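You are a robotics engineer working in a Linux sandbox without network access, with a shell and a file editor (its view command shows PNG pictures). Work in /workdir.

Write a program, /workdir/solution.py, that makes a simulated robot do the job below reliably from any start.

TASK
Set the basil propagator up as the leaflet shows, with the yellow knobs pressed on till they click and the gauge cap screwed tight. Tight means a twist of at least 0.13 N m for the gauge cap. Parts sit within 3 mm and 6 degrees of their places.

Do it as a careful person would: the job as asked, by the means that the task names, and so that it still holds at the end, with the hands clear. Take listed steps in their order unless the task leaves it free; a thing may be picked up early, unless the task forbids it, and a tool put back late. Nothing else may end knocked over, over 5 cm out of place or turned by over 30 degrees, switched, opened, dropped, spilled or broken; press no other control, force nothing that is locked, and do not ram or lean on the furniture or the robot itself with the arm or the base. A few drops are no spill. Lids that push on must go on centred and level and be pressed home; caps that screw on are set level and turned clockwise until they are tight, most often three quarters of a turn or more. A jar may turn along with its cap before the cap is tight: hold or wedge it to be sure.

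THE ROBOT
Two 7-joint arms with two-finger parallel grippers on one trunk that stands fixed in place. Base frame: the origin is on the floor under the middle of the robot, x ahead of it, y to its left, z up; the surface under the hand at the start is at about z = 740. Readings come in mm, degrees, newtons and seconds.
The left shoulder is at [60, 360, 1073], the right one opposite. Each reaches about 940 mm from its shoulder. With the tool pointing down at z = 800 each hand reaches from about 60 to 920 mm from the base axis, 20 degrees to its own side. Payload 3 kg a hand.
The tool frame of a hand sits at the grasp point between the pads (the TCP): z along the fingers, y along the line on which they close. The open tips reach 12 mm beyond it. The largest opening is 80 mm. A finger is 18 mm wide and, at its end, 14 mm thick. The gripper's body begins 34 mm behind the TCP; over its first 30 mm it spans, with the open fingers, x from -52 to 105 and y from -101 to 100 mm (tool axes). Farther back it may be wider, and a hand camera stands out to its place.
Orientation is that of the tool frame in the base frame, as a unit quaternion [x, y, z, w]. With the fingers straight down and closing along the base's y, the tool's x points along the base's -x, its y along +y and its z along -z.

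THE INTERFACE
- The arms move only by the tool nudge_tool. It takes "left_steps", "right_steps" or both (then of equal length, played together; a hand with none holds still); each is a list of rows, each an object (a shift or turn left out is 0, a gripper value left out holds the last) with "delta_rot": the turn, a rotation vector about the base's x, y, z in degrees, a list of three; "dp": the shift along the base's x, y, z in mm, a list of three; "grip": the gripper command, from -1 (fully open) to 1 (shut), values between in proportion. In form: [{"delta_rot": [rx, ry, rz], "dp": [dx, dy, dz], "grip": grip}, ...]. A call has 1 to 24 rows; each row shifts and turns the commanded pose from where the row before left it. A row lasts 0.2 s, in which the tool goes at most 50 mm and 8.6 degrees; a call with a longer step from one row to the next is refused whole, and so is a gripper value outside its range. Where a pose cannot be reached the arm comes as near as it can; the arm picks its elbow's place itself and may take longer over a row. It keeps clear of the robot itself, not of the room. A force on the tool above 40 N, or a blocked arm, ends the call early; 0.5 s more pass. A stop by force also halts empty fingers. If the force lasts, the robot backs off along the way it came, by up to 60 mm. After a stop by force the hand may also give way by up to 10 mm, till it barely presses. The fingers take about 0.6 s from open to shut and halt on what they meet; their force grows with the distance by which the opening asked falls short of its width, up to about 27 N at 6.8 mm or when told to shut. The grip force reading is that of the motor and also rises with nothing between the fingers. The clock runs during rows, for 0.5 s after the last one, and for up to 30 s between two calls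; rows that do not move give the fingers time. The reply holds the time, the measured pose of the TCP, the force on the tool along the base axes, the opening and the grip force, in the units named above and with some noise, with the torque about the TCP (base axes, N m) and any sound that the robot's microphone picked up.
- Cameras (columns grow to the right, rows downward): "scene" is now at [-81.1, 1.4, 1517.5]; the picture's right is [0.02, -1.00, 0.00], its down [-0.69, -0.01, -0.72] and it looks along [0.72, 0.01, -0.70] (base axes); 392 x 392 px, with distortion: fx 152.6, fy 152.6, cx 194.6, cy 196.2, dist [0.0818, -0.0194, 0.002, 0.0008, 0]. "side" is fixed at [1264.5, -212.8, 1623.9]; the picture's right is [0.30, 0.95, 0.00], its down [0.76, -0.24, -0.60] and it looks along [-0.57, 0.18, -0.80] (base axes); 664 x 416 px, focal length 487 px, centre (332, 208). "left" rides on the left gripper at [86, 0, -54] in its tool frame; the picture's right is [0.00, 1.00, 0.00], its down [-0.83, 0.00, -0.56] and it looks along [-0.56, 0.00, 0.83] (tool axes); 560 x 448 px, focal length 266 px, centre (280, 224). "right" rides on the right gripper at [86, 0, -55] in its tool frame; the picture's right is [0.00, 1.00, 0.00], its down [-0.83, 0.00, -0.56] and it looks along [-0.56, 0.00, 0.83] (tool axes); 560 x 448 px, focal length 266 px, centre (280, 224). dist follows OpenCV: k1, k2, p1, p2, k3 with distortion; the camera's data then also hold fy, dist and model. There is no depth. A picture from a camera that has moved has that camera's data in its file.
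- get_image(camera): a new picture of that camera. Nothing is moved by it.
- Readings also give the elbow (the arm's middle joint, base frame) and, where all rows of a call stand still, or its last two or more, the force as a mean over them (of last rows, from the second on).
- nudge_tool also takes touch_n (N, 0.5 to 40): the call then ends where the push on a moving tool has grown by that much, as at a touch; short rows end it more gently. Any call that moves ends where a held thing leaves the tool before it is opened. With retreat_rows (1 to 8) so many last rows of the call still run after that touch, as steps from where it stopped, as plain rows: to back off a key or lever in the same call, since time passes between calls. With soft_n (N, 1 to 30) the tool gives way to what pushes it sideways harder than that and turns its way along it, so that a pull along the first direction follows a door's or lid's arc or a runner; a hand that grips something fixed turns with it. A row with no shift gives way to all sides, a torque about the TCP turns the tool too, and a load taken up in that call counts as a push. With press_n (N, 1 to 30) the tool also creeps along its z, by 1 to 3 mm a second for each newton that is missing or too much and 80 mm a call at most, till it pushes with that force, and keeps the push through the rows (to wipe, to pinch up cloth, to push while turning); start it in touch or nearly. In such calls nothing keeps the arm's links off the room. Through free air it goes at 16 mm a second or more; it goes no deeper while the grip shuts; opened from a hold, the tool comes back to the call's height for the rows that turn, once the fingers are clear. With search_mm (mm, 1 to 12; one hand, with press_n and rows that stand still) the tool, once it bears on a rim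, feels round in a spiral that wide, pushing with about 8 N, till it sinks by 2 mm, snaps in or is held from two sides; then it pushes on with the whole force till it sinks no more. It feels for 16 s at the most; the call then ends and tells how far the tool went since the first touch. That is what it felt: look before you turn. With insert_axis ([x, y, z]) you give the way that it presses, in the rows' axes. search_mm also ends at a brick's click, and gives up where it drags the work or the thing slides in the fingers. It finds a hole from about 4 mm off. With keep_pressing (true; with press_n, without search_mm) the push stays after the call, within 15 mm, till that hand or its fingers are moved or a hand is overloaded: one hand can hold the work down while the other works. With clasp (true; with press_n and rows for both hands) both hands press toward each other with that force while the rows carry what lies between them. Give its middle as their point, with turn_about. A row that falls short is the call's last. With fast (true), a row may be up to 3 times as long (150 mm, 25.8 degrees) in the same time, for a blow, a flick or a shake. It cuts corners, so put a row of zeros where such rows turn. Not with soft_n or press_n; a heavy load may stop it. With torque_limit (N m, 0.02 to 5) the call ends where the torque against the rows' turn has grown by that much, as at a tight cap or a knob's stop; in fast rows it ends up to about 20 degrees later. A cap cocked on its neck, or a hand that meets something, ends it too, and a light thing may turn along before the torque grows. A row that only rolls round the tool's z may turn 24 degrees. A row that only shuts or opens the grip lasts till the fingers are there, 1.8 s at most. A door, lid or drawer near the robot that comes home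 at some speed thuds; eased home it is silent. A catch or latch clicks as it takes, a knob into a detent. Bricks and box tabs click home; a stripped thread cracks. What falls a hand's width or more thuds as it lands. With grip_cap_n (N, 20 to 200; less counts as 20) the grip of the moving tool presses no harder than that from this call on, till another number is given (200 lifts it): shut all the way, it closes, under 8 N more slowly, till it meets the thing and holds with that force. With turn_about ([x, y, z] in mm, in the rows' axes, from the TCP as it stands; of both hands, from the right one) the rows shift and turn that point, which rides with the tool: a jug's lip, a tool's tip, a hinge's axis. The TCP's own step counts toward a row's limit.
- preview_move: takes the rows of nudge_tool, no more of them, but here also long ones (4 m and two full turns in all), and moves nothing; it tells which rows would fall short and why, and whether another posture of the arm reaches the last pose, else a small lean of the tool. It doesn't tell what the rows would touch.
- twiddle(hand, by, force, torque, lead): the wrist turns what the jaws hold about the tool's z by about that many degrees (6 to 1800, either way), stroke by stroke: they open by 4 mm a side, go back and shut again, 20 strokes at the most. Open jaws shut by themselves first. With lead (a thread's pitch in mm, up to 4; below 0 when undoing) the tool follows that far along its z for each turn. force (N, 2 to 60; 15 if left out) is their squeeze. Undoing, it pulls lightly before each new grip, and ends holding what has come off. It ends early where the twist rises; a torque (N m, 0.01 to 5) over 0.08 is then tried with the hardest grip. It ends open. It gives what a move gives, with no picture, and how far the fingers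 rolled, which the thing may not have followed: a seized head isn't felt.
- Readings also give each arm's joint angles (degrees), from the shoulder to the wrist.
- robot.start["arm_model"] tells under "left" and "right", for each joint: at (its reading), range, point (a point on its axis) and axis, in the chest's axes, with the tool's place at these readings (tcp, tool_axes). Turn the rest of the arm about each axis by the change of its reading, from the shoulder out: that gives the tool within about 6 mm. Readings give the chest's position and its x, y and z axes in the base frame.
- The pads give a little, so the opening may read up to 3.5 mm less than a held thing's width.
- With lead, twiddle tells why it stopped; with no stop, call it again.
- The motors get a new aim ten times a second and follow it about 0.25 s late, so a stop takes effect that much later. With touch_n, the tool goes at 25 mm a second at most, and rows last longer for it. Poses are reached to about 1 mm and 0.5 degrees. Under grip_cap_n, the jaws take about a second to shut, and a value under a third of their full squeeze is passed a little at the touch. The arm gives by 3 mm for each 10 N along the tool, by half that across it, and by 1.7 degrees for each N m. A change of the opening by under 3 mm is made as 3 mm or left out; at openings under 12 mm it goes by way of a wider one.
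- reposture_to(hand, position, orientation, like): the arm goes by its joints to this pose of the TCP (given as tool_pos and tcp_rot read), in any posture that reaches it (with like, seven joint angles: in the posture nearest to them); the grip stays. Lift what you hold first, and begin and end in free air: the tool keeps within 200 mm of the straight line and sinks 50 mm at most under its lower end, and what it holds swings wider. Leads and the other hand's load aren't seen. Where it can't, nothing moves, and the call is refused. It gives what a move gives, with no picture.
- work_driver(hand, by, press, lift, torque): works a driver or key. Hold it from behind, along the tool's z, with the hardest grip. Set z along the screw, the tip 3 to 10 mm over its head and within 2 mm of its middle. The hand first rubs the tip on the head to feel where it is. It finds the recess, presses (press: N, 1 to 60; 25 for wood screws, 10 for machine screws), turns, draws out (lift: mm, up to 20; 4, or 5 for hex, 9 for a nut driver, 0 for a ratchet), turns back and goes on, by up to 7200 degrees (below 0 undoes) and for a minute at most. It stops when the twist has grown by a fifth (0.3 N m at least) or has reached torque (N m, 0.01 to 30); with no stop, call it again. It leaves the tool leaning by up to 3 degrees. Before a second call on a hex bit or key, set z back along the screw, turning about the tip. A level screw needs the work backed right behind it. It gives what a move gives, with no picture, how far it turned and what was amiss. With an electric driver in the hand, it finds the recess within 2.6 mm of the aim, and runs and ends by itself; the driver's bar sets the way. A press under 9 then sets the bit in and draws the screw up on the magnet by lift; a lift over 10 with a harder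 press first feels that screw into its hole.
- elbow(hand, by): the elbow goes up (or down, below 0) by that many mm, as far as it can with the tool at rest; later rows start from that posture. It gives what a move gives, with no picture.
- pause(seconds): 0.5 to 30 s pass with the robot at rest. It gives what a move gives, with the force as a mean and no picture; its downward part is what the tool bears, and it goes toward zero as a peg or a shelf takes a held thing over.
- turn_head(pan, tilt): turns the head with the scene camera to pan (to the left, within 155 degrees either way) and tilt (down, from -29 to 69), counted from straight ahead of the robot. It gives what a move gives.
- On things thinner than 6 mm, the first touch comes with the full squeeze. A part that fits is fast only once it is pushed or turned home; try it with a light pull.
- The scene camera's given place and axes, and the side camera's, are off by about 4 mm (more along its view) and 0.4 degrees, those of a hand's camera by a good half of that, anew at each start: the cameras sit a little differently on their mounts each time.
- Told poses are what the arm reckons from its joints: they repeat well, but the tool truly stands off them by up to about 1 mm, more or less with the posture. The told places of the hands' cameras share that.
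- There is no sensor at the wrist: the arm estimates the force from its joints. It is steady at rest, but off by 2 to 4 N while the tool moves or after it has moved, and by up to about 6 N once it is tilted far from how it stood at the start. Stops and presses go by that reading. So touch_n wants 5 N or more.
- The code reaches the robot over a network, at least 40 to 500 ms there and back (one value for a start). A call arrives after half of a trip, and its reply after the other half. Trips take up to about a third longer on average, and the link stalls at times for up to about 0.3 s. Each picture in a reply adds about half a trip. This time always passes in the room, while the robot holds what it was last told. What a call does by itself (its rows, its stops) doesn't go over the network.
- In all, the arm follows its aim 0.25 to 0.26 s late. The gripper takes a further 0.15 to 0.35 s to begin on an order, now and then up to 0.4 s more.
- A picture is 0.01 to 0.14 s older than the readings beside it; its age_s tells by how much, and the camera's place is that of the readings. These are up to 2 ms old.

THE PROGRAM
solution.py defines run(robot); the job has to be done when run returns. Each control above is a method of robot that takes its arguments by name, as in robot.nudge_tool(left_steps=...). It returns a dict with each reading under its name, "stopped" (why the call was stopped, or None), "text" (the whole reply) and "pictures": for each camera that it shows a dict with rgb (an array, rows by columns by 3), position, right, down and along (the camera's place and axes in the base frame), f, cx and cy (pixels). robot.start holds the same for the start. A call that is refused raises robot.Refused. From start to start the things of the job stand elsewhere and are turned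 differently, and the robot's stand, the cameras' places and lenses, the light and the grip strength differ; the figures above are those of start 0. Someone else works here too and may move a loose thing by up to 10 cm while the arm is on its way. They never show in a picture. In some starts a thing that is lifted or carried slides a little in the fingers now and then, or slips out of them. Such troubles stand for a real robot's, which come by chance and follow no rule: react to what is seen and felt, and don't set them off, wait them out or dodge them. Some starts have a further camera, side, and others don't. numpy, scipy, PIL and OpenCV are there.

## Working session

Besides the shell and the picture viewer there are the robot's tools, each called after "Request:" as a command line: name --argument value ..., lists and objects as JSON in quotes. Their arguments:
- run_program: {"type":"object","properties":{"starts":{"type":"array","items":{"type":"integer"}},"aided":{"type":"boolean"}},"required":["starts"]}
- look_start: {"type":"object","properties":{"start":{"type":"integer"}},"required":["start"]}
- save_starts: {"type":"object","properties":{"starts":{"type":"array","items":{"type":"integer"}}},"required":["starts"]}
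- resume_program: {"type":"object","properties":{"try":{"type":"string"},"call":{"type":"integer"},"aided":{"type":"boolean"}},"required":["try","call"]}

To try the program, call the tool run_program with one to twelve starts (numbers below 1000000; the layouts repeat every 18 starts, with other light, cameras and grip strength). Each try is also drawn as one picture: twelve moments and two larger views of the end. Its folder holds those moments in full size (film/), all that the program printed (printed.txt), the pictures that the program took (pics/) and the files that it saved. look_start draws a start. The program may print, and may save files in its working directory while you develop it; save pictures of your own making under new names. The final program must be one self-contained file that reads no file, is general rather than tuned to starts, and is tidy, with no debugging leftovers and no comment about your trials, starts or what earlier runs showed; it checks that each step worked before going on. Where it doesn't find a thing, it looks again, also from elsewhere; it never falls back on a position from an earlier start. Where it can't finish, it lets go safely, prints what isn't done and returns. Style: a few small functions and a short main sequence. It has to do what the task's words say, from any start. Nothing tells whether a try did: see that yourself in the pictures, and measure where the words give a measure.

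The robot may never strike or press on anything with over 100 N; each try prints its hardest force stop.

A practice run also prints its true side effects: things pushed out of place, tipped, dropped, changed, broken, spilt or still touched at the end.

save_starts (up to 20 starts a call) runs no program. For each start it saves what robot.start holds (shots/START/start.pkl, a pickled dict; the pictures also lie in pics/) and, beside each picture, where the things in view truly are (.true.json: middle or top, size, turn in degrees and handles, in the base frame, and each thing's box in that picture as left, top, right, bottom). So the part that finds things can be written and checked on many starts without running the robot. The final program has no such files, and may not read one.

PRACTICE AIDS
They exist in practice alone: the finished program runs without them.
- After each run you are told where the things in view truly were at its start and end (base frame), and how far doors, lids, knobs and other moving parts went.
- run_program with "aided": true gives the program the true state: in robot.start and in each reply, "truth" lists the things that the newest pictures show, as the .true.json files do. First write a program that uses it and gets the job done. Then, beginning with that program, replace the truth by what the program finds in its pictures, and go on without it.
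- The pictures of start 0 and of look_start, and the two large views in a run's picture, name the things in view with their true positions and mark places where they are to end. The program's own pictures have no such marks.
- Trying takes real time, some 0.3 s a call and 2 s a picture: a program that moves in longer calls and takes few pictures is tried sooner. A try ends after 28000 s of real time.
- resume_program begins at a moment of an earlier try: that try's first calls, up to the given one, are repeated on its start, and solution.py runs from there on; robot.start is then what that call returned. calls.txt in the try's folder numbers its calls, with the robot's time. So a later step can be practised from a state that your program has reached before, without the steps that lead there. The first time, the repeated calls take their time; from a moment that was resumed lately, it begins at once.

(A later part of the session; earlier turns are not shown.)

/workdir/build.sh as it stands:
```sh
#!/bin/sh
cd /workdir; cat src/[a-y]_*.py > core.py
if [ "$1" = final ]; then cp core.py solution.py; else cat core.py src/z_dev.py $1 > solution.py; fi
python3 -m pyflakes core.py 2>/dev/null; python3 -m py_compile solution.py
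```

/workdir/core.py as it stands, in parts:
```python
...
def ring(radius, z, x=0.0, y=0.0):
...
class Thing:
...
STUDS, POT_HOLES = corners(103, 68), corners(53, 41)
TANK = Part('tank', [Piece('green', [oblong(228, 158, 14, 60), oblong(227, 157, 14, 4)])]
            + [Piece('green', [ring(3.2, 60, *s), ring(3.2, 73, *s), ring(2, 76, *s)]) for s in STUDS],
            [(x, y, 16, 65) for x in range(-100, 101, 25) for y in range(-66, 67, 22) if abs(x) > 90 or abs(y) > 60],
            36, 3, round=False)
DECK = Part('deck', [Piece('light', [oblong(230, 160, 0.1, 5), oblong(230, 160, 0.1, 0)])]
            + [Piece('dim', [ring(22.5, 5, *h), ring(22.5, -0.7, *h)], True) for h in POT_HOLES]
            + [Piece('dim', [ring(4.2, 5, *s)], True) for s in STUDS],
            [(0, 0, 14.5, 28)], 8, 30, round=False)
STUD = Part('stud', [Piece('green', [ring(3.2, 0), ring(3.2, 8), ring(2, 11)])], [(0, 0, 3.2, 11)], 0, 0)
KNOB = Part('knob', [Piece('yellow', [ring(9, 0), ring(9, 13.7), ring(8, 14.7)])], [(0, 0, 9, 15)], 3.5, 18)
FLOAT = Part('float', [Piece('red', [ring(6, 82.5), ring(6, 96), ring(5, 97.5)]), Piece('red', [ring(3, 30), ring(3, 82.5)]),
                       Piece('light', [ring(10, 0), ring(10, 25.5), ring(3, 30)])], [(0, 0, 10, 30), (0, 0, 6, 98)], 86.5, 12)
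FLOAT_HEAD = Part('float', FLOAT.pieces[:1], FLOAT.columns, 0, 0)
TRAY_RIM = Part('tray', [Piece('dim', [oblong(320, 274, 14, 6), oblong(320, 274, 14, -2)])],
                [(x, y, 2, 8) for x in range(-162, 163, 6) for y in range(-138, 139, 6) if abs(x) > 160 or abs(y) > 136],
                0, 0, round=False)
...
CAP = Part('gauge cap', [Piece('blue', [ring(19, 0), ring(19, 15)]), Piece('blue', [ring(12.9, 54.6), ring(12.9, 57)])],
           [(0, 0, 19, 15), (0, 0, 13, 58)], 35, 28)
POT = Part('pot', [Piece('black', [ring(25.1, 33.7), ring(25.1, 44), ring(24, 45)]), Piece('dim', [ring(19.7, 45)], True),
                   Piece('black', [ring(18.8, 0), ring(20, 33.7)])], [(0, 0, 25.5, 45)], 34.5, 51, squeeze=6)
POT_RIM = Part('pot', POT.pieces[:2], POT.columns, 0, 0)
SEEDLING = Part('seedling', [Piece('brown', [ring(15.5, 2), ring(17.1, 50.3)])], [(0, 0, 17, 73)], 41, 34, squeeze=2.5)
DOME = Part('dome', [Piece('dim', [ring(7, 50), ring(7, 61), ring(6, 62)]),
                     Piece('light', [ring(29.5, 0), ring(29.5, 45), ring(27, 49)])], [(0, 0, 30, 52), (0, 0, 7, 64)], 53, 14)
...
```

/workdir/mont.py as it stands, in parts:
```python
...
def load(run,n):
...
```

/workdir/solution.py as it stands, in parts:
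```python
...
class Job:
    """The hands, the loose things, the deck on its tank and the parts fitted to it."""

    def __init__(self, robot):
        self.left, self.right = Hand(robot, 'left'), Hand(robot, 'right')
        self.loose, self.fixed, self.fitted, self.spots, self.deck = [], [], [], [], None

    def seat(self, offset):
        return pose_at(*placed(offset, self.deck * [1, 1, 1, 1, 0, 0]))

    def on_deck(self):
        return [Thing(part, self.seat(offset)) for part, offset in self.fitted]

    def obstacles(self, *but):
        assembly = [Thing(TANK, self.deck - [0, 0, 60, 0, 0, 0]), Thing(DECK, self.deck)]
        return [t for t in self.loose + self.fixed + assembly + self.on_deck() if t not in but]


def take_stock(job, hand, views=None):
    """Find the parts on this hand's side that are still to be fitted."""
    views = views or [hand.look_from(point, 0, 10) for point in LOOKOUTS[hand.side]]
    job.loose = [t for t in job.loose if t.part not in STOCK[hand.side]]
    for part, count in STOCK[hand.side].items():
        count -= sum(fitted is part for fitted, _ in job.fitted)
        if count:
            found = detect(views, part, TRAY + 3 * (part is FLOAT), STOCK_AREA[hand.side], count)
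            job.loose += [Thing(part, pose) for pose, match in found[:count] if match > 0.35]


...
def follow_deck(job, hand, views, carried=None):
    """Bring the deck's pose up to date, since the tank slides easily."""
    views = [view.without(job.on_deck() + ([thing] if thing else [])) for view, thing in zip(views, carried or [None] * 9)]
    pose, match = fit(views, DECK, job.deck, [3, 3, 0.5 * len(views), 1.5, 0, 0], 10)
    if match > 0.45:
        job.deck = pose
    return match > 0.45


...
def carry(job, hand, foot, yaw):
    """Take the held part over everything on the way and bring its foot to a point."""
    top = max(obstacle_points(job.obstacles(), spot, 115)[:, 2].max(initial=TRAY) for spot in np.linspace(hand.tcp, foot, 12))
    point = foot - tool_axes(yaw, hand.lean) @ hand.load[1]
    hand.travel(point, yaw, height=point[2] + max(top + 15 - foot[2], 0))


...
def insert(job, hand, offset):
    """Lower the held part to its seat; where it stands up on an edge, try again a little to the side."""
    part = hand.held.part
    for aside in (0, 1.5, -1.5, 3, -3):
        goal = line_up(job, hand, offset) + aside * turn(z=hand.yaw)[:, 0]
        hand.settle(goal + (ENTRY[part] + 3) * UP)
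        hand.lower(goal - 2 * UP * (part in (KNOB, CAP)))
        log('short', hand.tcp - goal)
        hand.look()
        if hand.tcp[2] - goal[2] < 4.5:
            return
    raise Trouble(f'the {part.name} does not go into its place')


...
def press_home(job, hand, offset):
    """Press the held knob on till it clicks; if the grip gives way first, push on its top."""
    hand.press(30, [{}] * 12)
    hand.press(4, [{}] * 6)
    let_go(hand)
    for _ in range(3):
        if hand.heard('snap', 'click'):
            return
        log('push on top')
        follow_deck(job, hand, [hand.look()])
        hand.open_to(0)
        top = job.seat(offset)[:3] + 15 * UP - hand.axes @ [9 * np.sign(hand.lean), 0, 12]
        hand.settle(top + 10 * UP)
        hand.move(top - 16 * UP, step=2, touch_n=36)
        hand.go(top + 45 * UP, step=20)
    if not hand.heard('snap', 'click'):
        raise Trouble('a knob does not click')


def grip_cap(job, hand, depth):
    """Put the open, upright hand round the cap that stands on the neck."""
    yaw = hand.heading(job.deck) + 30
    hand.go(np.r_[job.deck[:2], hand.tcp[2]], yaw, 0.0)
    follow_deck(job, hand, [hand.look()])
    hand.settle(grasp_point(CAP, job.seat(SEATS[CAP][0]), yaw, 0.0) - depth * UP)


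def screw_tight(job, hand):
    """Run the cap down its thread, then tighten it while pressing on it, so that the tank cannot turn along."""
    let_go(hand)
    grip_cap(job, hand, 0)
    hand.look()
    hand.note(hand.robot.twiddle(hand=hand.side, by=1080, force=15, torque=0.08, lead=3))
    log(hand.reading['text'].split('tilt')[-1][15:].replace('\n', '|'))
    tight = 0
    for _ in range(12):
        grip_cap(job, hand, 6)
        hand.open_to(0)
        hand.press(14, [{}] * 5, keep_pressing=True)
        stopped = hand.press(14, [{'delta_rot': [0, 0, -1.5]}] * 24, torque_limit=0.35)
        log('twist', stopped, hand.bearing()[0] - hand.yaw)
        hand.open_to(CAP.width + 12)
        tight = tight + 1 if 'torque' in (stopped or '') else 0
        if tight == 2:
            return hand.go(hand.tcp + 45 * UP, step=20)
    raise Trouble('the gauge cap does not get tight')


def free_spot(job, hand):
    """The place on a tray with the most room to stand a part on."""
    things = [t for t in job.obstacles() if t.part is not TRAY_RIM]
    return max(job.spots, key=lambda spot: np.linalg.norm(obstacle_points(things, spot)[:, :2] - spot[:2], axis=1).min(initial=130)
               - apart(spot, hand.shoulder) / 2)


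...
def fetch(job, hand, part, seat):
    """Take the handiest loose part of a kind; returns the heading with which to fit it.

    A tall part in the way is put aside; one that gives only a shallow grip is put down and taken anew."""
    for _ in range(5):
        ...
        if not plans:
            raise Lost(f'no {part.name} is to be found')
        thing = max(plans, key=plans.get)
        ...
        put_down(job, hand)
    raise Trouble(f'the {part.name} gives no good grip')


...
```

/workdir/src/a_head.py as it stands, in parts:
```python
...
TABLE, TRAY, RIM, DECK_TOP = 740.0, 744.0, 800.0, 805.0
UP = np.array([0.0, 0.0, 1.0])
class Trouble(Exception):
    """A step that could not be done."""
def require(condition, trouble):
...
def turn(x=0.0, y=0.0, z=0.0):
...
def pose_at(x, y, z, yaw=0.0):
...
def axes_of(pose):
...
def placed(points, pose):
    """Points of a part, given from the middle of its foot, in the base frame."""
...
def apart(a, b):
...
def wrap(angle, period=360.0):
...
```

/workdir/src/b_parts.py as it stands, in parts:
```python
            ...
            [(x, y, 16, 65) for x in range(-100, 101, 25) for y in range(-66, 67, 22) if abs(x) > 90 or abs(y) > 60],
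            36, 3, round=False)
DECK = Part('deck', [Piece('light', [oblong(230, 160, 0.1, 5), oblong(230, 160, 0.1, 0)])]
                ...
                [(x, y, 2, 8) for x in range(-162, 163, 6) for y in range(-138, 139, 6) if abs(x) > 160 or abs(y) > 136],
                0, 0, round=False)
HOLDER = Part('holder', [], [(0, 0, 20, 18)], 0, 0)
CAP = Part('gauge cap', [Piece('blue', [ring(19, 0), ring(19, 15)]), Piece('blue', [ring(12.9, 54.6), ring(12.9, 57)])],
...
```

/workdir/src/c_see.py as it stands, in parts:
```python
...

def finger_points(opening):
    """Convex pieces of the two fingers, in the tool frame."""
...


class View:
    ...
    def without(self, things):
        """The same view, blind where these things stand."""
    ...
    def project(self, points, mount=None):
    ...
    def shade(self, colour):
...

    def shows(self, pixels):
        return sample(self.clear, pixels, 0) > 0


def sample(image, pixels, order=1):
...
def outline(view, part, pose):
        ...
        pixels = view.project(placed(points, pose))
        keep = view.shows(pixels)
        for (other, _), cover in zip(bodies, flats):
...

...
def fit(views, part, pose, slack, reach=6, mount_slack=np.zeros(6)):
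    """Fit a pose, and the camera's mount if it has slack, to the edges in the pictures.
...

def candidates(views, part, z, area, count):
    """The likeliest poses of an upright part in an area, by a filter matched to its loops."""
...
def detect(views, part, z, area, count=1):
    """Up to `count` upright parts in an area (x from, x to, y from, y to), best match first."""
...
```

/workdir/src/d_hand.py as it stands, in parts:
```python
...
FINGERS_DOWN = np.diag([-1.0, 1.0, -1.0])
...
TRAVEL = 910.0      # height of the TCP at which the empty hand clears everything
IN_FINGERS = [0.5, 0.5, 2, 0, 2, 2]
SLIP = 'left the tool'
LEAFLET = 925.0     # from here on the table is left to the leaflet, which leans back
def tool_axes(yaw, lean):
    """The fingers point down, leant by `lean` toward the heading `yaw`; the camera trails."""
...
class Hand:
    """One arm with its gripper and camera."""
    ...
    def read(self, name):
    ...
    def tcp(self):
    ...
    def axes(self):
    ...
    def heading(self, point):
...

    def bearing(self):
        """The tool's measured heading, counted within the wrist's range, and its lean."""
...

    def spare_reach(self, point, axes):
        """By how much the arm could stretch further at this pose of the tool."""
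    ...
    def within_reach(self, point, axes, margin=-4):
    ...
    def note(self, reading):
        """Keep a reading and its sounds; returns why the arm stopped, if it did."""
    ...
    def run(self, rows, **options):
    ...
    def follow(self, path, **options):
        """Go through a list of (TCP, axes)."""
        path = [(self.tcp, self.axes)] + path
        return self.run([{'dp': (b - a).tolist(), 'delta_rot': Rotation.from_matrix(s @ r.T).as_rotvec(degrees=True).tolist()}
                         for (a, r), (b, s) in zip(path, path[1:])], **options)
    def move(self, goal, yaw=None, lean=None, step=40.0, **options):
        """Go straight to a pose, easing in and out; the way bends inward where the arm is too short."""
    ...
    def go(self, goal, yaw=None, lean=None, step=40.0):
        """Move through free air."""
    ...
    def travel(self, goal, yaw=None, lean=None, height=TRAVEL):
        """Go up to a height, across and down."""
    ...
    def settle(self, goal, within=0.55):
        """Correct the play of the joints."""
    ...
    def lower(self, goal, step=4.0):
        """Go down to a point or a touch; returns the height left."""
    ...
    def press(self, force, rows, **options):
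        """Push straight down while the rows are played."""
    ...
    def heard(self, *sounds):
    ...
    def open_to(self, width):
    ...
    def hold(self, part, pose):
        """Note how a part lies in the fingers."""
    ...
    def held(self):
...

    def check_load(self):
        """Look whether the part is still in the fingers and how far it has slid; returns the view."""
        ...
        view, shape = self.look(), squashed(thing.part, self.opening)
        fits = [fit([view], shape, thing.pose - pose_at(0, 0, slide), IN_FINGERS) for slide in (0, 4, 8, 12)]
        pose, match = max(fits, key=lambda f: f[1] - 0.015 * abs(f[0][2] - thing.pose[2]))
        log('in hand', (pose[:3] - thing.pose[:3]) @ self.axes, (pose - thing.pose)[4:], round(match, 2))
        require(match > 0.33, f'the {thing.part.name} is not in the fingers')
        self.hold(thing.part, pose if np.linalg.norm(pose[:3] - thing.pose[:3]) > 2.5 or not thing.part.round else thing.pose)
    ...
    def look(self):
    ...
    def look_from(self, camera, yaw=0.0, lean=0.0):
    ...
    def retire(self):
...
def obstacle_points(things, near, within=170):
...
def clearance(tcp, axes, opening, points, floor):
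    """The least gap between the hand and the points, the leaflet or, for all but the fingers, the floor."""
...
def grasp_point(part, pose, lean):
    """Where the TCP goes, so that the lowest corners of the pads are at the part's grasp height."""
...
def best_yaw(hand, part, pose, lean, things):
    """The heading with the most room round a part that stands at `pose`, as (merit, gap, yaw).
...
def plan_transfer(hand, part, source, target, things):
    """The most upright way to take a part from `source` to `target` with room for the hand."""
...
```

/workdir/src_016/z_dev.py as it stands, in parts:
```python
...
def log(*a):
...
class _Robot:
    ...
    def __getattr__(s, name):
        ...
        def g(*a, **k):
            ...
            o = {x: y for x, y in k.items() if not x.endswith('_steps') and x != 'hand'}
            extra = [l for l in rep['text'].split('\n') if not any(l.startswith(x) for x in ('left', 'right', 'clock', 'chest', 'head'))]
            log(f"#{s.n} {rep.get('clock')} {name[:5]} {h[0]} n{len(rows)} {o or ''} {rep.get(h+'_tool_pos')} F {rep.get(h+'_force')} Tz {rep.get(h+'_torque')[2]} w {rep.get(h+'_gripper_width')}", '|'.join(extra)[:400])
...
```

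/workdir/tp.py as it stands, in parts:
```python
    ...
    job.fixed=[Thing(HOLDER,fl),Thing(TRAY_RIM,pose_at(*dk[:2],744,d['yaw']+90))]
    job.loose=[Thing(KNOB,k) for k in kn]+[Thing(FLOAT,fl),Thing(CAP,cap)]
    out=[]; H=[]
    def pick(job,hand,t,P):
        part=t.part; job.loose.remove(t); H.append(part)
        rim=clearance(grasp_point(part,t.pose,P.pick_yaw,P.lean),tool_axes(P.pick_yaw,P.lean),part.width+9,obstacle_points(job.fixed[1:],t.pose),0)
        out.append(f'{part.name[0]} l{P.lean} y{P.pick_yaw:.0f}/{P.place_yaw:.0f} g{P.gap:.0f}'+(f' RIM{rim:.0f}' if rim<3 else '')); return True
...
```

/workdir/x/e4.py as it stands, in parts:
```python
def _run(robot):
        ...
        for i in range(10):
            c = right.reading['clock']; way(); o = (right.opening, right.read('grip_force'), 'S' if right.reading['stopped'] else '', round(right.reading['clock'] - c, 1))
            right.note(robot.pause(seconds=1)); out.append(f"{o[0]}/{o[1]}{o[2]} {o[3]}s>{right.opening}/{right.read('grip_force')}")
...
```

```bash
cd /workdir; sed -i 's/for slide in (0, 4, 8, 12)\]/for slide in (-5, 0, 4, 8, 12)]/; s/require(match > 0.33,/require(match > 0.35,/' src/d_hand.py
cat > src/e_job.py <<'E'
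# ---------------------------------------------------------------- keeping track of the parts

FLAT, SHIFT, FREE = [3, 3, 0, 1.5, 0, 0], [3, 3, 0, 0, 0, 0], [3, 3, 3, 1.5, 1.5, 1.5]
LOOKOUTS = {'left': [(480, 230, 1040), (660, 300, 980)], 'right': [(480, -250, 1040), (560, -380, 1000)]}
STOCK_AREA = {'left': (540, 960, 80, 480), 'right': (520, 940, -600, -100)}
STOCK = {'left': (KNOB, FLOAT, CAP), 'right': (POT, SEEDLING, DOME)}
SEATS = {KNOB: [(*s, 5) for s in STUDS], FLOAT: [(0, 0, -56)], CAP: [(0, 0, 22)], POT: [(*h, -28) for h in POT_HOLES],
         SEEDLING: [(*h, -23) for h in POT_HOLES], DOME: [(*h, 6) for h in POT_HOLES]}
ENTRY = {KNOB: 11, FLOAT: 85, CAP: 19, POT: 33, SEEDLING: 40, DOME: 43}     # height over the seat where it may first touch


class Job:
    """The hands, the loose things, the deck on its tank and the parts fitted to it."""

    def __init__(self, robot):
        self.left, self.right = Hand(robot, 'left'), Hand(robot, 'right')
        self.loose, self.fixed, self.fitted = [], [], []
        self.spots = {'left': [], 'right': []}
        self.tray = self.deck = None

    def seat(self, offset):
        return pose_at(*placed(offset, self.deck))

    def on_deck(self):
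        return [Thing(part, self.seat(offset)) for part, offset in self.fitted]

    def missing(self, part):
        return [offset for offset in SEATS[part] if (part, offset) not in self.fitted]

    def obstacles(self, *but):
        assembly = [] if self.deck is None else [Thing(TANK, self.deck - pose_at(0, 0, 60)), Thing(DECK, self.deck)]
        return [t for t in self.loose + self.fixed + [Thing(TRAY_RIM, self.tray)] + assembly + self.on_deck() if t not in but]


def survey(hand):
    return [hand.look_from(point, 0, 10) for point in LOOKOUTS[hand.side]]


def take_stock(job, hand, views):
    """Find the parts on this hand's side that are still to be fitted."""
    parts, views = STOCK[hand.side], [view.without(job.on_deck()) for view in views]
    job.loose = [t for t in job.loose if t.part not in parts]
    found = [(match, Thing(part, pose)) for part in parts if job.missing(part)
             for pose, match in detect(views, part, TRAY, STOCK_AREA[hand.side], len(job.missing(part)))]
    for match, thing in sorted(found, key=lambda f: -f[0]):
        wanted = len(job.missing(thing.part)) - sum(t.part is thing.part for t in job.loose)
        if wanted and match > 0.35 and all(apart(t.pose, thing.pose) > 17 for t in job.loose):
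            thing.pose = fit(views, thing.part, thing.pose, [3, 3, 2, 0, 0, 0], 3)[0]
            job.loose.append(thing)
    if hand is job.left:
        job.tray = fit(views, TRAY_RIM, job.tray, [10, 10, 0, 3, 0, 0], 12)[0]
        job.spots['left'] = [pose_at(*placed((x, y, 0), job.tray)) for x in (-100, -30) for y in (-30, 30, 90)]


def circle_over(hand, pose, height, yaws):
    views = []
    for yaw in yaws:
        hand.travel(pose[:3] + height * UP, hand.sign * yaw, 0.0, height=max(TRAVEL, pose[2] + height))
        views.append(hand.look())
    return views


def calibrate(hand, deck, things=()):
    """Find how the hand's camera sits on its mount, from three sides of the deck; returns the deck's pose."""
    views = [view.without(things) for view in circle_over(hand, deck, 125, (60, -10, -80))]
    for reach in (10, 3):
        deck, _ = fit(views, DECK, deck, [8, 8, 0, 3, 0, 0], reach, mount_slack=np.array([3, 3, 3, 0.3, 0.3, 0.3]))
    if not all(shows(view, DECK, deck) for view in views):
        hand.mount[:] = 0
        raise Trouble('the deck is not where it was seen')
    return deck


def follow_deck(job, views):
    """Bring the deck's pose up to date, since the tank slides easily."""
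    pose, match = fit([view.without(job.on_deck()) for view in views], DECK, job.deck, FLAT, 10)
    require(match > 0.4, 'the propagator is not where it was seen')
    job.deck = pose


# ---------------------------------------------------------------- moving a part

def sight(hand, thing, yaw, lean):
    """Locate a part exactly, from two sides; ends right above it and returns the height of its top."""
    part, gone = thing.part, f'the {thing.part.name} is not where it was seen'
    side = min((yaw - 90, yaw + 90), key=lambda y: abs(y - hand.heading(thing.pose) + 50 * hand.sign))
    top = thing.pose[2] + max(column[3] for column in part.columns)
    hand.travel(hand.within_reach(np.r_[thing.pose[:2], max(TRAVEL, top + 45)], FINGERS_DOWN, 10), side, 0.0)
    views = [hand.look()]
    pose, match = fit(views, part, thing.pose, SHIFT)
    require(match > 0.3, gone)
    hand.travel(np.r_[pose[:2], top + 45], yaw, lean)
    views.append(hand.look())
    thing.pose, _ = fit(views, part, pose, [3, 3, 3, 0, 0, 0])
    require(shows(views[1], part, thing.pose), gone)
    return top


def grip(hand, part, pose):
    """Close the fingers on a part; they must hold it and nothing else."""
    hand.open_to(max(0, part.width - part.squeeze))
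    log('held', hand.opening, hand.read('grip_force'))
    require(2 < hand.opening < part.width + 0.8, f'the fingers did not close on the {part.name}')
    across = hand.axes[:, 1]
    hand.hold(part, np.r_[pose[:3] + across * ((hand.tcp - pose[:3]) @ across), pose[3:]])


def pick(job, hand, thing, plan):
    """Take a part, next to the tray's rim by its top alone; returns whether the grip is a full one."""
    part, yaw, lean = thing.part, plan.pick_yaw, plan.lean
    hand.open_to(part.width + 9)
    top = sight(hand, thing, yaw, lean)
    point, rim = grasp_point(part, thing.pose, lean), obstacle_points([Thing(TRAY_RIM, job.tray)], thing.pose)
    cramped = thing.pose[2] > TRAY - 2 and clearance(point, tool_axes(yaw, lean), part.width + 9, rim, 0) < 2
    hand.settle(np.r_[point[:2], top + 20])
    if hand.lower(point + 5.5 * cramped * UP, 8) > 2:
        hand.run([{'dp': [0, 0, 0.7]}])
    log('cramped', cramped, 'short', hand.tcp[2] - point[2])
    grip(hand, part, pose_at(*thing.pose[:3], yaw))
    job.loose.remove(thing)
    if hand is job.right and thing.pose[2] < TRAY + 5:
        job.spots['right'].append(pose_at(*thing.pose[:2], TRAY))
    return hand.tcp[2] - point[2] < 3.5


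def carry(job, hand, foot, yaw):
    """Take the held part over everything on the way and bring its foot to a point."""
    top = max(obstacle_points(job.obstacles(), spot, 115)[:, 2].max(initial=TRAY) for spot in np.linspace(hand.tcp, foot, 12))
    point = foot - tool_axes(yaw, hand.lean) @ hand.load[1]
    hand.travel(point, yaw, height=point[2] + max(top + 25 - foot[2], 0))


def let_go(hand):
    """Open the fingers a little and lift them clear."""
    hand.load = None
    hand.open_to(hand.opening + 11)
    hand.go(np.r_[hand.tcp[:2], max(TRAVEL, hand.tcp[2] + 30)], step=20)


def free_spot(job, hand):
    """The place on a tray with the most room to stand a part on."""
    things = [t for t in job.obstacles() if t.part is not TRAY_RIM]
    return max(job.spots[hand.side], key=lambda spot: -apart(spot, hand.shoulder) / 2
               + np.linalg.norm(obstacle_points(things, spot)[:, :2] - spot[:2], axis=1).min(initial=130))


def put_down(job, hand):
    part, spot = hand.held.part, free_spot(job, hand)
    carry(job, hand, spot[:3] + 25 * UP, best_yaw(hand, part, spot, hand.lean, job.obstacles())[2])
    hand.check_load()
    hand.lower(hand.tcp - (hand.held.pose[2] - TRAY + 0.5) * UP)
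    job.loose.append(Thing(part, pose_at(*hand.held.pose[:2], TRAY)))
    let_go(hand)


def fetch(job, hand, part, seat):
    """Take the handiest loose part of a kind; returns the heading with which to fit it.

    A tall part in the way is put aside; one that gives only a shallow grip is put down and taken anew."""
    for _ in range(5):
        plans = {t: plan_transfer(hand, part, t.pose, seat, job.obstacles(t)) for t in job.loose if t.part is part}
        require(plans, f'no {part.name} is to be found')
        thing = max(plans, key=lambda t: (t.pose[2] > TRAY + 15, plans[t]))
        plan = plans[thing]
        tall = sorted((t for t in job.loose if t.part in (FLOAT, CAP) and t is not thing), key=lambda t: apart(t.pose, thing.pose))
        if (plan.gap < 4 or plan.lean > 18) and plan_transfer(hand, part, thing.pose, seat, job.obstacles(thing, *tall)).merit > plan.merit + 2:
            thing = tall[0]
            plan = plan_transfer(hand, thing.part, thing.pose, free_spot(job, hand), job.obstacles(thing))
        log('FETCH', thing.part.name, np.array([plan.lean, plan.pick_yaw, plan.place_yaw, plan.gap]), thing.pose[:3])
        require(plan.gap > -3, f'the {thing.part.name} cannot be reached')
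        if pick(job, hand, thing, plan) and thing.part is part:
            return plan.place_yaw
        put_down(job, hand)
    raise Trouble(f'the {part.name} gives no good grip')


# ---------------------------------------------------------------- fitting a part to the deck

def line_up(job, hand, offset):
    """Look at the held part and its seat from two heights; returns where its foot is to go."""
    part, views = hand.held.part, []
    for height in (50, 15):
        hand.go(job.seat(offset)[:3] + (ENTRY[part] + height) * UP - hand.axes @ hand.load[1], step=20)
        views.append(hand.check_load().without([hand.held]))
    follow_deck(job, views)
    seat = job.seat(offset)
    if part is KNOB:
        seat, _ = fit(views, STUD, seat, [1, 1, 0, 0, 0, 0], 4)
    elif part in (SEEDLING, DOME):
        pot, _ = fit(views, POT_RIM, job.seat((*offset[:2], -28)), [1, 1, 1, 0, 0, 0], 4)
        seat[:2] = (seat[:2] + pot[:2]) / 2
    return seat[:3]


def insert(job, hand, offset):
    """Lower the held part to its seat; where it stands up on an edge, try again a little to the side."""
    part = hand.held.part
    for aside in (0, 0, 1.5, -1.5, 3, -3):
        goal = line_up(job, hand, offset) - hand.axes @ hand.load[1] + aside * turn(z=hand.yaw)[:, 0]
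        hand.settle(goal + (ENTRY[part] + 3) * UP)
        short = hand.lower(goal - 2 * UP * (part in (KNOB, CAP)))
        log('short', hand.tcp - goal)
        if short < (7 if part in (KNOB, CAP) else 4):
            return
    raise Trouble(f'the {part.name} does not go into its place')


def bring(job, hand, part, offset):
    yaw = fetch(job, hand, part, job.seat(offset))
    carry(job, hand, job.seat(offset)[:3] + (ENTRY[part] + 50) * UP, yaw)
    insert(job, hand, offset)
    if part is KNOB:
        hand.press(30, [{}] * 12)
        hand.press(4, [{}] * 6)
    let_go(hand)


def look_at_seat(job, hand, part, offset):
    """The pose of the part that stands at or next to a seat, if there is one."""
    hand.travel(np.r_[job.seat(offset)[:2], max(TRAVEL, min(hand.tcp[2], 930))])
    view = hand.look()
    follow_deck(job, [view.without([Thing(part, job.seat(offset))])])
    seat = job.seat(offset)
    if part is SEEDLING:
        leaves = view.project(placed(np.vstack([ring(r, z) for r in (5, 10) for z in (62, 67)]), seat))
        return seat if np.mean(sample(view.shade('green') / view.level, leaves) > 0.2) > 0.3 else None
    pose, match = fit([view], {POT: POT_RIM, FLOAT: FLOAT_HEAD}.get(part, part), seat, SHIFT, 8)
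    return pose if match > (0.7 if part is POT else 0.45) else None


def press_home(job, hand, offset):
    """Push on the top of a knob that has not clicked yet."""
    for _ in range(3):
        if not hand.heard('snap', 'click'):
            log('push on top')
            hand.open_to(0)
            follow_deck(job, [hand.look()])
            top = job.seat(offset)[:3] + 15 * UP - hand.axes @ [9 * np.sign(hand.lean), 0, 12]
            hand.settle(top + 12 * UP)
            hand.move(top - 16 * UP, step=2, touch_n=36)
            let_go(hand)
    require(hand.heard('snap', 'click'), 'a knob does not click')


def grip_cap(job, hand, depth):
    """Put the open, upright hand round the cap that stands on the neck."""
    hand.open_to(CAP.width + 12)
    hand.go(np.r_[job.deck[:2], hand.tcp[2]], hand.heading(job.deck) + 30, 0.0)
    follow_deck(job, [hand.look().without([Thing(CAP, job.seat(SEATS[CAP][0]))])])
    hand.settle(grasp_point(CAP, job.seat(SEATS[CAP][0]), 0.0) - depth * UP)


def screw_tight(job, hand, offset):
    """Run the cap down its thread, then tighten it while pressing on it, so that the tank cannot turn along."""
    grip_cap(job, hand, 0)
    hand.note(hand.robot.twiddle(hand=hand.side, by=1080, force=15, torque=0.08, lead=3))
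    log(hand.reading['text'].split('tilt')[-1][15:].replace('\n', '|'))
    stops = []
    while stops[-2:] != [True, True]:
        require(len(stops) < 12, 'the gauge cap does not get tight')
        grip_cap(job, hand, 6)
        hand.open_to(0)
        hand.press(14, [{}] * 5, keep_pressing=True)
        stops.append('torque' in (hand.press(14, [{'delta_rot': [0, 0, -1.5]}] * 24, torque_limit=0.35) or ''))
        log('twist', stops[-1], hand.bearing()[0] - hand.yaw)
    let_go(hand)
    pose, match = fit([hand.look()], CAP, job.seat(offset) - pose_at(0, 0, 4), [0.5, 0.5, 4, 0, 0, 0])
    require(match > 0.45 and pose[2] < job.seat(offset)[2] - 2, 'the gauge cap has not gone down its thread')


def attempt(step, job, hand, *args):
    """Try a step; where it fails, stand what the hand holds on a tray and lift the hand clear."""
    try:
        return step(job, hand, *args)
    except Trouble as trouble:
        print(f'Trouble: {trouble}.')
        log('TROUBLE', trouble, hand.reading['clock'])
        with suppress(Trouble):
            if hand.load and hand.held.part is not DECK:
                put_down(job, hand)
        let_go(hand)
        return None


def install(job, hand, part, offset):
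    """Bring a part to its seat, till it is seen to stand there, and fasten it."""
    log('INSTALL', part.name, offset)
    hand.sounds = ''
    for _ in range(6):
        attempt(bring, job, hand, part, offset)
        pose = look_at_seat(job, hand, part, offset)
        if pose is not None and apart(pose, job.seat(offset)) < (2.6 if part in (POT, DOME) else 5):
            break
        log('NOT SEATED', pose)
        take_stock(job, hand, survey(hand))
        job.loose += [] if pose is None else [Thing(part, pose)]
    else:
        raise Trouble(f'the {part.name} could not be brought to its place')
    if part in (KNOB, CAP):
        (press_home if part is KNOB else screw_tight)(job, hand, offset)
    job.fitted.append((part, offset))


E
python3 - <<'E'
s=open('/workdir/src/c_see.py').read()
s=s.replace('''def candidates(''','''def shows(view, part, pose):
    """Whether a picture shows the part at this very pose."""
    return fit([view], part, pose, [0.3, 0.3, 0, 0, 0, 0], 3)[1] > 0.35


def candidates(''')
s=s.replace("view.shows(pixels)","sample(view.clear, pixels, 0) > 0")
s=s.replace('''
    def shows(self, pixels):
        return sample(self.clear, pixels, 0) > 0
''','')
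open('/workdir/src/c_see.py','w').write(s)
E
ls runs/011_start7 | tail -30; tail -30 runs/011_start7/log.txt | cut -c1-170
```

```text
log.txt
pics
printed.txt
solution.py
t001.pkl
t002.pkl
t003.pkl
t004.pkl
t005.pkl
t006.pkl
t007.pkl
t008.pkl
t009.pkl
t010.pkl
t011.pkl
t012.pkl
t013.pkl
v001.pkl
v002.pkl
v003.pkl
v004.pkl
v005.pkl
v006.pkl
v007.pkl
v008.pkl
v009.pkl
v010.pkl
v011.pkl
v012.pkl
v013.pkl
  fit tank v[10, 11] -> [645.2   5.  740.   89.5   0.    0. ] d [-1.9  2.4  0.  -0.5  0.   0. ] m 0.52 
#45 82.0 nudge l n1  [646.8, 2.2, 930.2] F [1.3, 0.2, -0.6] Tz 0.17 w 50.0 
#46 85.6 nudge l n15  [669.0, 290.8, 909.9] F [-0.2, -0.7, 0.0] Tz -0.09 w 50.0 
#47 87.0 nudge l n4  [669.3, 290.0, 832.0] F [0.3, 0.0, 0.2] Tz 0.14 w 50.0 
  look 12 left tcp [669.2 290.  832.1] yaw 0 lean 0 w 50.0
  fit deck v[12] -> [669.2 290.6 742.1  89.8  -0.   -0. ] d [ 0.1 -0.   0.   0.   0.   0. ] m 1.00 
#50 90.6 nudge l n8  [669.2, 290.8, 787.2] F [0.1, -0.5, 0.2] Tz 0.04 w 50.0 
#51 92.8 nudge l n5 {'touch_n': 6} [669.5, 291.0, 762.1] F [-0.5, -0.2, 0.7] Tz 0.11 w 50.0 stopped in row 5 (left hand): the force on the tool changed by as much as was 
#52 94.0 nudge l n1  [669.6, 291.0, 762.2] F [0.4, 1.0, 0.4] Tz 0.09 w 30.0 
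  look 13 left tcp [669.6 291.  762.2] yaw 0 lean 0 w 30.0
  fit deck v[13] -> [669.7 290.8 741.9  90.   -0.    0.1] d [ 0.5  0.2 -0.2  0.3  0.   0.1] m 0.96 
#55 97.0 nudge l n5  [669.8, 290.6, 880.1] F [0.7, 0.6, -2.3] Tz 0.09 w 30.2 
#56 98.9 nudge l n12  [653.9, 107.5, 880.7] F [-0.9, 0.2, 0.8] Tz 0.08 w 0.0 stopped in row 8 (left hand): the held thing left the tool; the commanded pose is now the mea
Traceback (most recent call last):
  File "solution.py", line 804, in run
    _run(_Robot(robot))
    ~~~~^^^^^^^^^^^^^^^
  File "solution.py", line 735, in run
    fit_deck(job, deck, slide_tank(job, tank, goal))
    ~~~~~~~~^^^^^^^^^^^^^^^^^^^^^^^^^^^^^^^^^^^^^^^^
  File "solution.py", line 707, in fit_deck
    left.travel(np.r_[tank[:2], 850], swing, height=880)
    ~~~~~~~~~~~^^^^^^^^^^^^^^^^^^^^^^^^^^^^^^^^^^^^^^^^^
  File "solution.py", line 376, in travel
    self.go(np.r_[goal[:2], max(height, goal[2])], yaw, lean)
    ~~~~~~~^^^^^^^^^^^^^^^^^^^^^^^^^^^^^^^^^^^^^^^^^^^^^^^^^^
  File "solution.py", line 370, in go
    raise Trouble(f'the {self.side} hand was stopped: {stopped}')
<run_path>.Trouble: the left hand was stopped: stopped in row 8 (left hand): the held thing left the tool; the commanded pose is now the measured one
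```

```bash
cd /workdir; python3 - <<'E'
s=open('src/d_hand.py').read()
a=s.index("    def bearing(self)");b=s.index("    def spare_reach")
s=s[:a]+'''    def bearing(self, axes=None):
        """The heading of the tool, counted within the wrist's range, and its lean."""
        axes = self.axes if axes is None else axes
        middle = self.heading(self.tcp) - 50 * self.sign
        yaw = np.degrees(np.arctan2(-axes[0, 1], axes[1, 1]))
        return middle + wrap(yaw - middle), np.degrees(np.arcsin(-axes[2, 0]))

'''+s[b:]
s=s.replace('''    def check_load(self):''','''    def tool_for(self, pose):
        """The TCP, heading and lean that bring the held part to a pose."""
        yaw, lean = self.bearing(axes_of(pose) @ self.load[2].T)
        return pose[:3] - tool_axes(yaw, lean) @ self.load[1], yaw, lean

    def check_load(self):''')
s=s.replace("        fits = [fit([view], shape, thing.pose - pose_at(0, 0, slide), IN_FINGERS) for","        slack = [0.5, 0.5, 2, 0, 2, 2] if shape.round else FREE\n        fits = [fit([view], shape, thing.pose - pose_at(0, 0, slide), slack) for")
s=s.replace("IN_FINGERS = [0.5, 0.5, 2, 0, 2, 2]\n","")
open('src/d_hand.py','w').write(s)

s=open('src/c_see.py').read()
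s=s.replace('''def finger_points(''','''# By how much a fit may change each value of a pose.
SHIFT, FLAT, FREE = [3, 3, 0, 0, 0, 0], [3, 3, 0, 1.5, 0, 0], [3, 3, 3, 1.5, 1.5, 1.5]


def finger_points(''')
open('src/c_see.py','w').write(s)

s=open('src/e_job.py').read()
s=s.replace("FLAT, SHIFT, FREE = [3, 3, 0, 1.5, 0, 0], [3, 3, 0, 0, 0, 0], [3, 3, 3, 1.5, 1.5, 1.5]\n","")
s=s.replace('''def put_down(job, hand):
    part, spot''','''def set_deck(hand, goal):
    """Carry the held deck to a pose, level it, lower it and let go."""
    goal = min(goal, goal + pose_at(0, 0, 0, 180), key=lambda pose: abs(hand.tool_for(pose)[1] - hand.heading(pose) + 20))
    point, yaw, lean = hand.tool_for(goal)
    hand.travel(point + 38 * UP, yaw, lean, height=max(880, hand.tcp[2] + 60))
    hand.check_load()
    point, yaw, lean = hand.tool_for(goal)
    hand.go(point + 25 * UP, yaw, lean)
    hand.settle(point + 19 * UP)
    log('deck short', hand.lower(point - 2 * UP) - 2)
    let_go(hand)


def put_down(job, hand):
    """Stand the held part on its tray."""
    if hand.held.part is DECK:
        return set_deck(hand, pose_at(*placed((-58, 0, 0), job.tray), job.tray[3] + 90))
    part, spot''')
s=s.replace("            if hand.load and hand.held.part is not DECK:","            if hand.load:")
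s=s.replace('''def look_at_seat(job, hand, part, offset):
    """The pose of the part that stands at or next to a seat, if there is one."""
    hand.travel(np.r_[job.seat(offset)[:2], max(TRAVEL, min(hand.tcp[2], 930))])
    view = hand.look()
    follow_deck(job, [view.without([Thing(part, job.seat(offset))])])
    seat = job.seat(offset)
''','''def view_seat(job, hand, part, offset):
    hand.travel(np.r_[job.seat(offset)[:2], TRAVEL])
    view = hand.look()
    follow_deck(job, [view.without([Thing(part, job.seat(offset))])])
    return view


def seated(job, hand, part, offset):
    """The pose of the part that stands at or next to a seat, if there is one."""
    view = attempt(view_seat, job, hand, part, offset)
    if view is None:
        x, y, _, yaw = job.deck[:4]
        pose = detect([hand.look_from((x - 130, y, 1060))], DECK, RIM, (x - 130, x + 130, y - 130, y + 130))[0][0]
        job.deck = pose_at(*pose[:3], yaw + wrap(pose[3] - yaw, 180))
        view = view_seat(job, hand, part, offset)
    seat = job.seat(offset)
''').replace("pose = look_at_seat(","pose = seated(")
open('src/e_job.py','w').write(s)
E
cat > src/f_steps.py <<'E'
# ---------------------------------------------------------------- the steps

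def slide_tank(job, hand, tank, goal):
    """Take the tank by a long wall and slide it over the table to a pose."""
    options = []
    for side, end, flip in product((90, -90), (90, -90), (90, -90)):
        normal, middle = tank[3] + side, hand.heading(tank)
        swing, yaw = wrap(goal[3] + end - normal), middle + 45 + wrap(normal + flip - middle - 45)
        wall = tank[:3] + turn(z=normal) @ TANK_WALL
        twist = max(abs(y - middle - 20) for y in (yaw, yaw + swing))
        stretch = max(0, 15 - hand.spare_reach(wall + 60 * UP, tool_axes(yaw, 0)))
        options.append((twist + abs(swing) + 20 * stretch, normal, swing, yaw))
    _, normal, swing, yaw = min(options)
    wall = tank[:3] + turn(z=normal) @ TANK_WALL
    hand.open_to(36)
    hand.travel(wall + 60 * UP, yaw, 0.0)
    pose, match = fit([hand.look()], TANK, tank, FLAT, 10)
    require(match > 0.3 and apart(pose, tank) < 10, 'the tank is not where it was seen')
    require(not hand.move(wall, step=15, touch_n=10), 'the fingers do not get round the wall of the tank')
    hand.open_to(0)
    require(1 < hand.opening < 6, 'the fingers did not close on the wall of the tank')
    shares = np.linspace(0, 1, int(max(abs(swing) / 3, apart(tank, goal) / 8)) + 3)[1:]
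    hand.follow([(tank[:3] + s * (goal - tank)[:3] + turn(z=normal + s * swing) @ TANK_WALL + 0.5 * UP,
                  tool_axes(yaw + s * swing, 0)) for s in shares])
    hand.yaw = hand.bearing()[0]
    hand.open_to(20)
    let_go(hand)


def place_tank(job, hand):
    """Bring the tank between the trays, where both arms reach all over it; returns its pose."""
    for _ in range(5):
        views = survey(hand)
        take_stock(job, hand, views)
        tank, match = detect([views[0], hand.look_from((540, -80, 1020), 0, 5)], TANK, TABLE, (520, 940, -240, 160))[0]
        near = min([job.tray[0] - 82] + [t.pose[0] + 28 for t in job.loose if t.part is POT])
        goal = pose_at(max(near, job.tray[0] - 135), job.tray[1] - 288, TABLE, 90)
        if match > 0.4 and apart(tank, goal) < 12 and abs(wrap(tank[3] - goal[3], 180)) < 6:
            hand.retire()
            return tank
        if match > 0.4:
            attempt(slide_tank, job, hand, tank, goal)
    raise Trouble('the tank could not be brought to its place')


def find_deck(views):
    """The deck's pose; it may lie on its tray, on the tank or aslant on either."""
    area = (540, 900, -160, 440)
    best = fit(views, DECK, detect(views[:1], DECK, TRAY, area)[0][0], FREE)
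    if best[1] < 0.55:
        starts = [pose + [0, 0, 0, 0, *tips] for z in (755, 780, 805) for pose in candidates(views[:1], DECK, z, area, 2)
                  for tips in product((-15, 0, 15), repeat=2)]
        rough = sorted((fit(views, DECK, pose, [20, 20, 20, 10, 10, 10], 20) for pose in starts), key=lambda f: -f[1])
        best = max((fit(views, DECK, pose, [9, 9, 9, 5, 5, 5], 12) for pose, _ in rough[:6]), key=lambda f: f[1])
    require(best[1] > 0.3, 'the deck is not to be found')
    return best[0]


def tilt_of(pose):
    return float(np.hypot(pose[4], pose[5]))


def take_deck(job, hand, deck):
    """Grip the deck by its neck, with the tool in line with the neck."""
    yaw = lean = 0.0
    if tilt_of(deck) > 3:
        away = np.degrees(np.arctan2(deck[4], -deck[5]))
        yaw = wrap(away + 40, 180) - 40
        lean = tilt_of(deck) * np.cos(np.radians(yaw - away))
    neck = -tool_axes(yaw, lean)[:, 2]
    hand.open_to(50)
    hand.travel(deck[:3] + 90 * neck, yaw, lean, height=max(TRAVEL, deck[2] + 130))
    deck, match = fit([hand.look()], DECK, deck, FREE, 10)
    require(match > 0.5, 'the deck is not where it was seen')
    point = placed((0, 0, DECK.grasp + 12), deck)
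    hand.settle(point + 25 * neck)
    hand.lower(point, 10)
    grip(hand, DECK, deck)
    hand.check_load()


def fit_deck(job, hand, deck):
    """Set the deck on the studs of the tank; one that does not lie flat is first put back on its tray."""
    if tilt_of(deck) > 2 or deck[2] > TRAY + 9:
        take_deck(job, hand, deck)
        return put_down(job, hand)
    if not hand.mount.any():
        deck = calibrate(hand, pose_at(*deck[:2], TRAY, deck[3]))
    hand.retire()
    tank = place_tank(job, job.right)
    tank, match = fit(circle_over(hand, tank, 190, (30, -70)), TANK, tank, [6, 6, 0, 3, 0, 0], 10)
    require(match > 0.3, 'the tank is not where it was seen')
    take_deck(job, hand, deck)
    seat = pose_at(*tank[:2], RIM, tank[3])
    set_deck(hand, seat)
    deck, match = fit([hand.look()], DECK, seat, FREE)
    require(match > 0.5 and abs(deck[2] - RIM) < 2.5 and tilt_of(deck) < 1 and apart(deck, seat) < 5, 'the deck is not down on its studs')
    job.deck = pose_at(*deck[:2], RIM, deck[3])


def mount_deck(job):
    hand = job.left
    for _ in range(7):
        views = survey(hand)
        deck = find_deck(views)
        if job.tray is None:
            yaw = wrap(deck[3] + 90, 180)
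            job.tray = pose_at(*(deck[:3] + turn(z=yaw) @ (58, 0, 0))[:2], TRAY, yaw)
            take_stock(job, hand, views)
            job.fixed = [Thing(HOLDER, t.pose) for t in job.loose if t.part is FLOAT]
        attempt(fit_deck, job, hand, deck)
        if job.deck is not None:
            return
    raise Trouble('the deck could not be set on the tank')


def fit_parts(job, hand):
    """Fit this hand's parts, kind after kind, the farthest seat first."""
    job.deck = calibrate(hand, job.deck, job.on_deck())
    take_stock(job, hand, survey(hand))
    for part in STOCK[hand.side]:
        for offset in sorted(SEATS[part], key=lambda o: -apart(job.seat(o), hand.shoulder)):
            install(job, hand, part, offset)
    hand.retire()


def give_up(job, trouble):
    """Let go safely and tell what is left to do."""
    for hand in (job.left, job.right):
        with suppress(Trouble):
            free_hand(job, hand)
            hand.retire()
    left = ['the deck'] * (job.deck is None) + [f'{len(job.missing(part))} x {part.name}' for part in SEATS if job.missing(part)]
    print(f'Stopped: {trouble}. Not fitted: {", ".join(left)}.')


def run(robot):
    job = Job(robot)
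    try:
        mount_deck(job)
        fit_parts(job, job.left)
        fit_parts(job, job.right)
        print('The propagator is set up.')
    except (Trouble, robot.Refused) as trouble:
        give_up(job, trouble)
E
python3 - <<'E'
s=open('/workdir/src/e_job.py').read()
a=s.index("def attempt(");b=s.index("def install(")
s=s[:a]+s[b:]
s=s.replace('''def fetch(job, hand, part, seat):''','''def free_hand(job, hand):
    with suppress(Trouble):
        if hand.load:
            put_down(job, hand)
    let_go(hand)


def attempt(step, job, hand, *args):
    """Try a step; where it fails, put down what the hand holds, lift the hand clear and return None."""
    try:
        return step(job, hand, *args)
    except Trouble as trouble:
        print(f'Trouble: {trouble}.')
        log('TROUBLE', trouble, hand.reading['clock'])
        free_hand(job, hand)
        return None


def fetch(job, hand, part, seat):''')
open('/workdir/src/e_job.py','w').write(s)
s=open('/workdir/src/b_parts.py').read()
s=s.replace("            36, 3, round=False)","            0, 0, round=False)\nTANK_WALL = (77.5, 0, 36)      # where the TCP holds the tank, from its middle")
open('/workdir/src/b_parts.py','w').write(s)
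s=open('/workdir/src/z_dev.py').read()
s=s.replace("if not any(l.startswith(x) for x in ('left', 'right', 'clock', 'chest', 'head'))","if not any(l.startswith(x) for x in ('left', 'right', 'clock', 'chest', 'head', 'stops so far'))")
open('/workdir/src/z_dev.py','w').write(s)
E
./build.sh; sed -i 's/grasp_point(part,t.pose,P.pick_yaw,P.lean)/grasp_point(part,t.pose,P.lean)/; s/job.fixed\[1:\]/[Thing(TRAY_RIM,job.tray)]/; s/^    job.spots = .*/    job.tray=pose_at(*(fl+cap)[:2]\/2-[118,0],744,0); job.spots["left"]=[pose_at(*placed((x,y,0),job.tray)) for x in (-100,-30) for y in (-30,30,90)]/; s/,Thing(TRAY_RIM,pose_at(\*dk\[:2\],744,d\[.yaw.\]+90))\]/]/' tp.py; sed -i 's/job.loose=\[Thing(KNOB,k) for k in kn\]/job.loose=[Thing(KNOB,k-pose_at(0,0,4*(k[0]-job.tray[0]>163))) for k in kn]/' tp.py; time python3 tp.py
```

```text
0 k l6 y-2/-35 g16 | k l0 y22/-21 g10 | k l0 y-6/-41 g10 RIM0 | g l6 y-39/2 g23 PARK[-40  88] | k l6 y45/-26 g10 | f l0 y-2/-31 g2 | g l0 y2/-31 g15 11s
1 k l6 y-6/-39 g19 | k l6 y-12/-46 g9 | k l0 y70/-26 g9 | k l0 y20/-31 g11 RIM0 | f l0 y-5/-36 g2 | g l0 y-12/-36 g15 8s
2 k l12 y-3/-38 g20 | k l0 y-6/-45 g16 | k l6 y-12/-25 g10 | f l0 y-5/-3 g50 PARK[-38  89] | k l23 y0/-31 g11 | f l0 y-3/-35 g2 | g l6 y-12/-35 g15 9s
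3 k l0 y-13/-36 g14 | k l0 y22/-22 g9 | k l6 y-14/-43 g8 | k l0 y4/-27 g11 RIM0 | f l0 y-2/-32 g2 | g l6 y-9/-32 g15 9s
4 k l0 y-12/-37 g15 | k l0 y-95/-22 g15 | k l0 y23/-43 g10 | k l0 y-26/-28 g6 RIM0 | f l0 y-1/-33 g2 | g l0 y-8/-33 g15 9s
5 k l6 y-15/-38 g14 | k l6 y-10/-44 g10 | k l6 y-30/-24 g6 | f l0 y-4/-1 g50 PARK[-38  95] | g l6 y-11/-33 g26 PARK[-38 -24] | k l12 y-7/-30 g5 RIM0 | f l0 y-1/-34 g2 | g l0 y-13/-34 g15 10s
6 k l18 y-15/-31 g21 | k l0 y-10/-47 g17 | k l6 y-39/-28 g8 | f l0 y-9/-8 g50 PARK[-38  82] | g l6 y-16/-29 g20 PARK[-38 -37] | k l12 y-42/-34 g8 | f l0 y-8/-38 g2 | g l0 y-19/-38 g15 12s
7 k l6 y-12/-35 g14 | k l0 y22/-21 g11 | f l0 y-1/2 g50 PARK[-36  91] | k l12 y3/-41 g18 RIM0 | g l6 y-9/-30 g21 PARK[-36 -28] | k l23 y-4/-26 g5 | f l0 y2/-31 g2 | g l0 y-10/-31 g15 10s
8 k l12 y-11/-38 g16 | k l0 y-5/-45 g16 | k l0 y-89/-25 g25 RIM2 | f l0 y-5/-2 g50 PARK[-43  94] | k l12 y-1/-31 g6 RIM1 | f l0 y-2/-35 g2 | g l6 y-12/-35 g15 8s
9 k l18 y-15/-31 g14 | k l0 y-9/-48 g12 | k l6 y13/-29 g7 | f l0 y-8/-7 g50 PARK[-39  99] | k l23 y3/-35 g8 | f l0 y-7/-39 g2 | g l6 y-15/-39 g15 8s
10 k l0 y-12/-36 g13 | k l0 y-13/-22 g8 | k l0 y23/-43 g8 | f l0 y-1/3 g50 PARK[-40  87] | k l18 y-1/-27 g8 | f l0 y3/-32 g2 | g l0 y-8/-32 g15 9s
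11 k l6 y-6/-38 g15 | k l0 y19/-44 g9 | k l0 y-35/-24 g8 | k l0 y-90/-30 g5 | f l0 y-5/-34 g2 | g l0 y-12/-34 g15 8s
12 k l12 y-12/-39 g16 | k l0 y-6/-45 g16 | k l6 y39/-26 g5 RIM0 | g l6 y-32/-3 g16 PARK[-39  94] | f l0 y-5/-15 g50 PARK[-39 -25] | k l23 y-8/-31 g11 | f l0 y-15/-35 g2 | g l0 y-3/-35 g15 9s
13 k l6 y-6/-39 g18 | k l12 y-12/-46 g15 | k l0 y-90/-26 g11 | f l0 y-5/-3 g50 PARK[-40  94] | k l18 y3/-32 g5 | f l0 y-3/-36 g2 | g l0 y-12/-36 g15 8s
14 k l6 y-16/-39 g13 | k l6 y-11/-46 g9 | k l0 y0/-26 g27 RIM0 | f l6 y-5/-3 g50 PARK[-42  88] | k l18 y-2/-31 g6 RIM0 | f l0 y-3/-36 g2 | g l6 y-12/-36 g15 7s
15 k l6 y-6/-39 g18 | k l12 y-11/-46 g15 | k l6 y30/-26 g5 RIM0 | f l0 y-5/-2 g50 PARK[-43 100] | k l18 y-2/-32 g11 | f l0 y-2/-36 g2 | g l6 y-12/-36 g15 6s
16 k l12 y-3/-38 g21 | k l0 y-5/-45 g15 | k l12 y-11/-25 g15 | k l0 y-89/-31 g14 | f l0 y-4/-35 g2 | g l6 y-11/-35 g15 7s
17 k l12 y-5/-38 g19 | k l0 y-88/-44 g10 | k l6 y-11/-24 g10 | f l0 y-4/-2 g50 PARK[-37  96] | k l6 y10/-30 g7 | f l0 y-2/-34 g2 | g l6 y-11/-34 g15 9s
real	2m39.605s
user	2m18.611s
sys	0m20.704s
```

```bash
cd /workdir; ./build.sh
```

```text
(no output)
```

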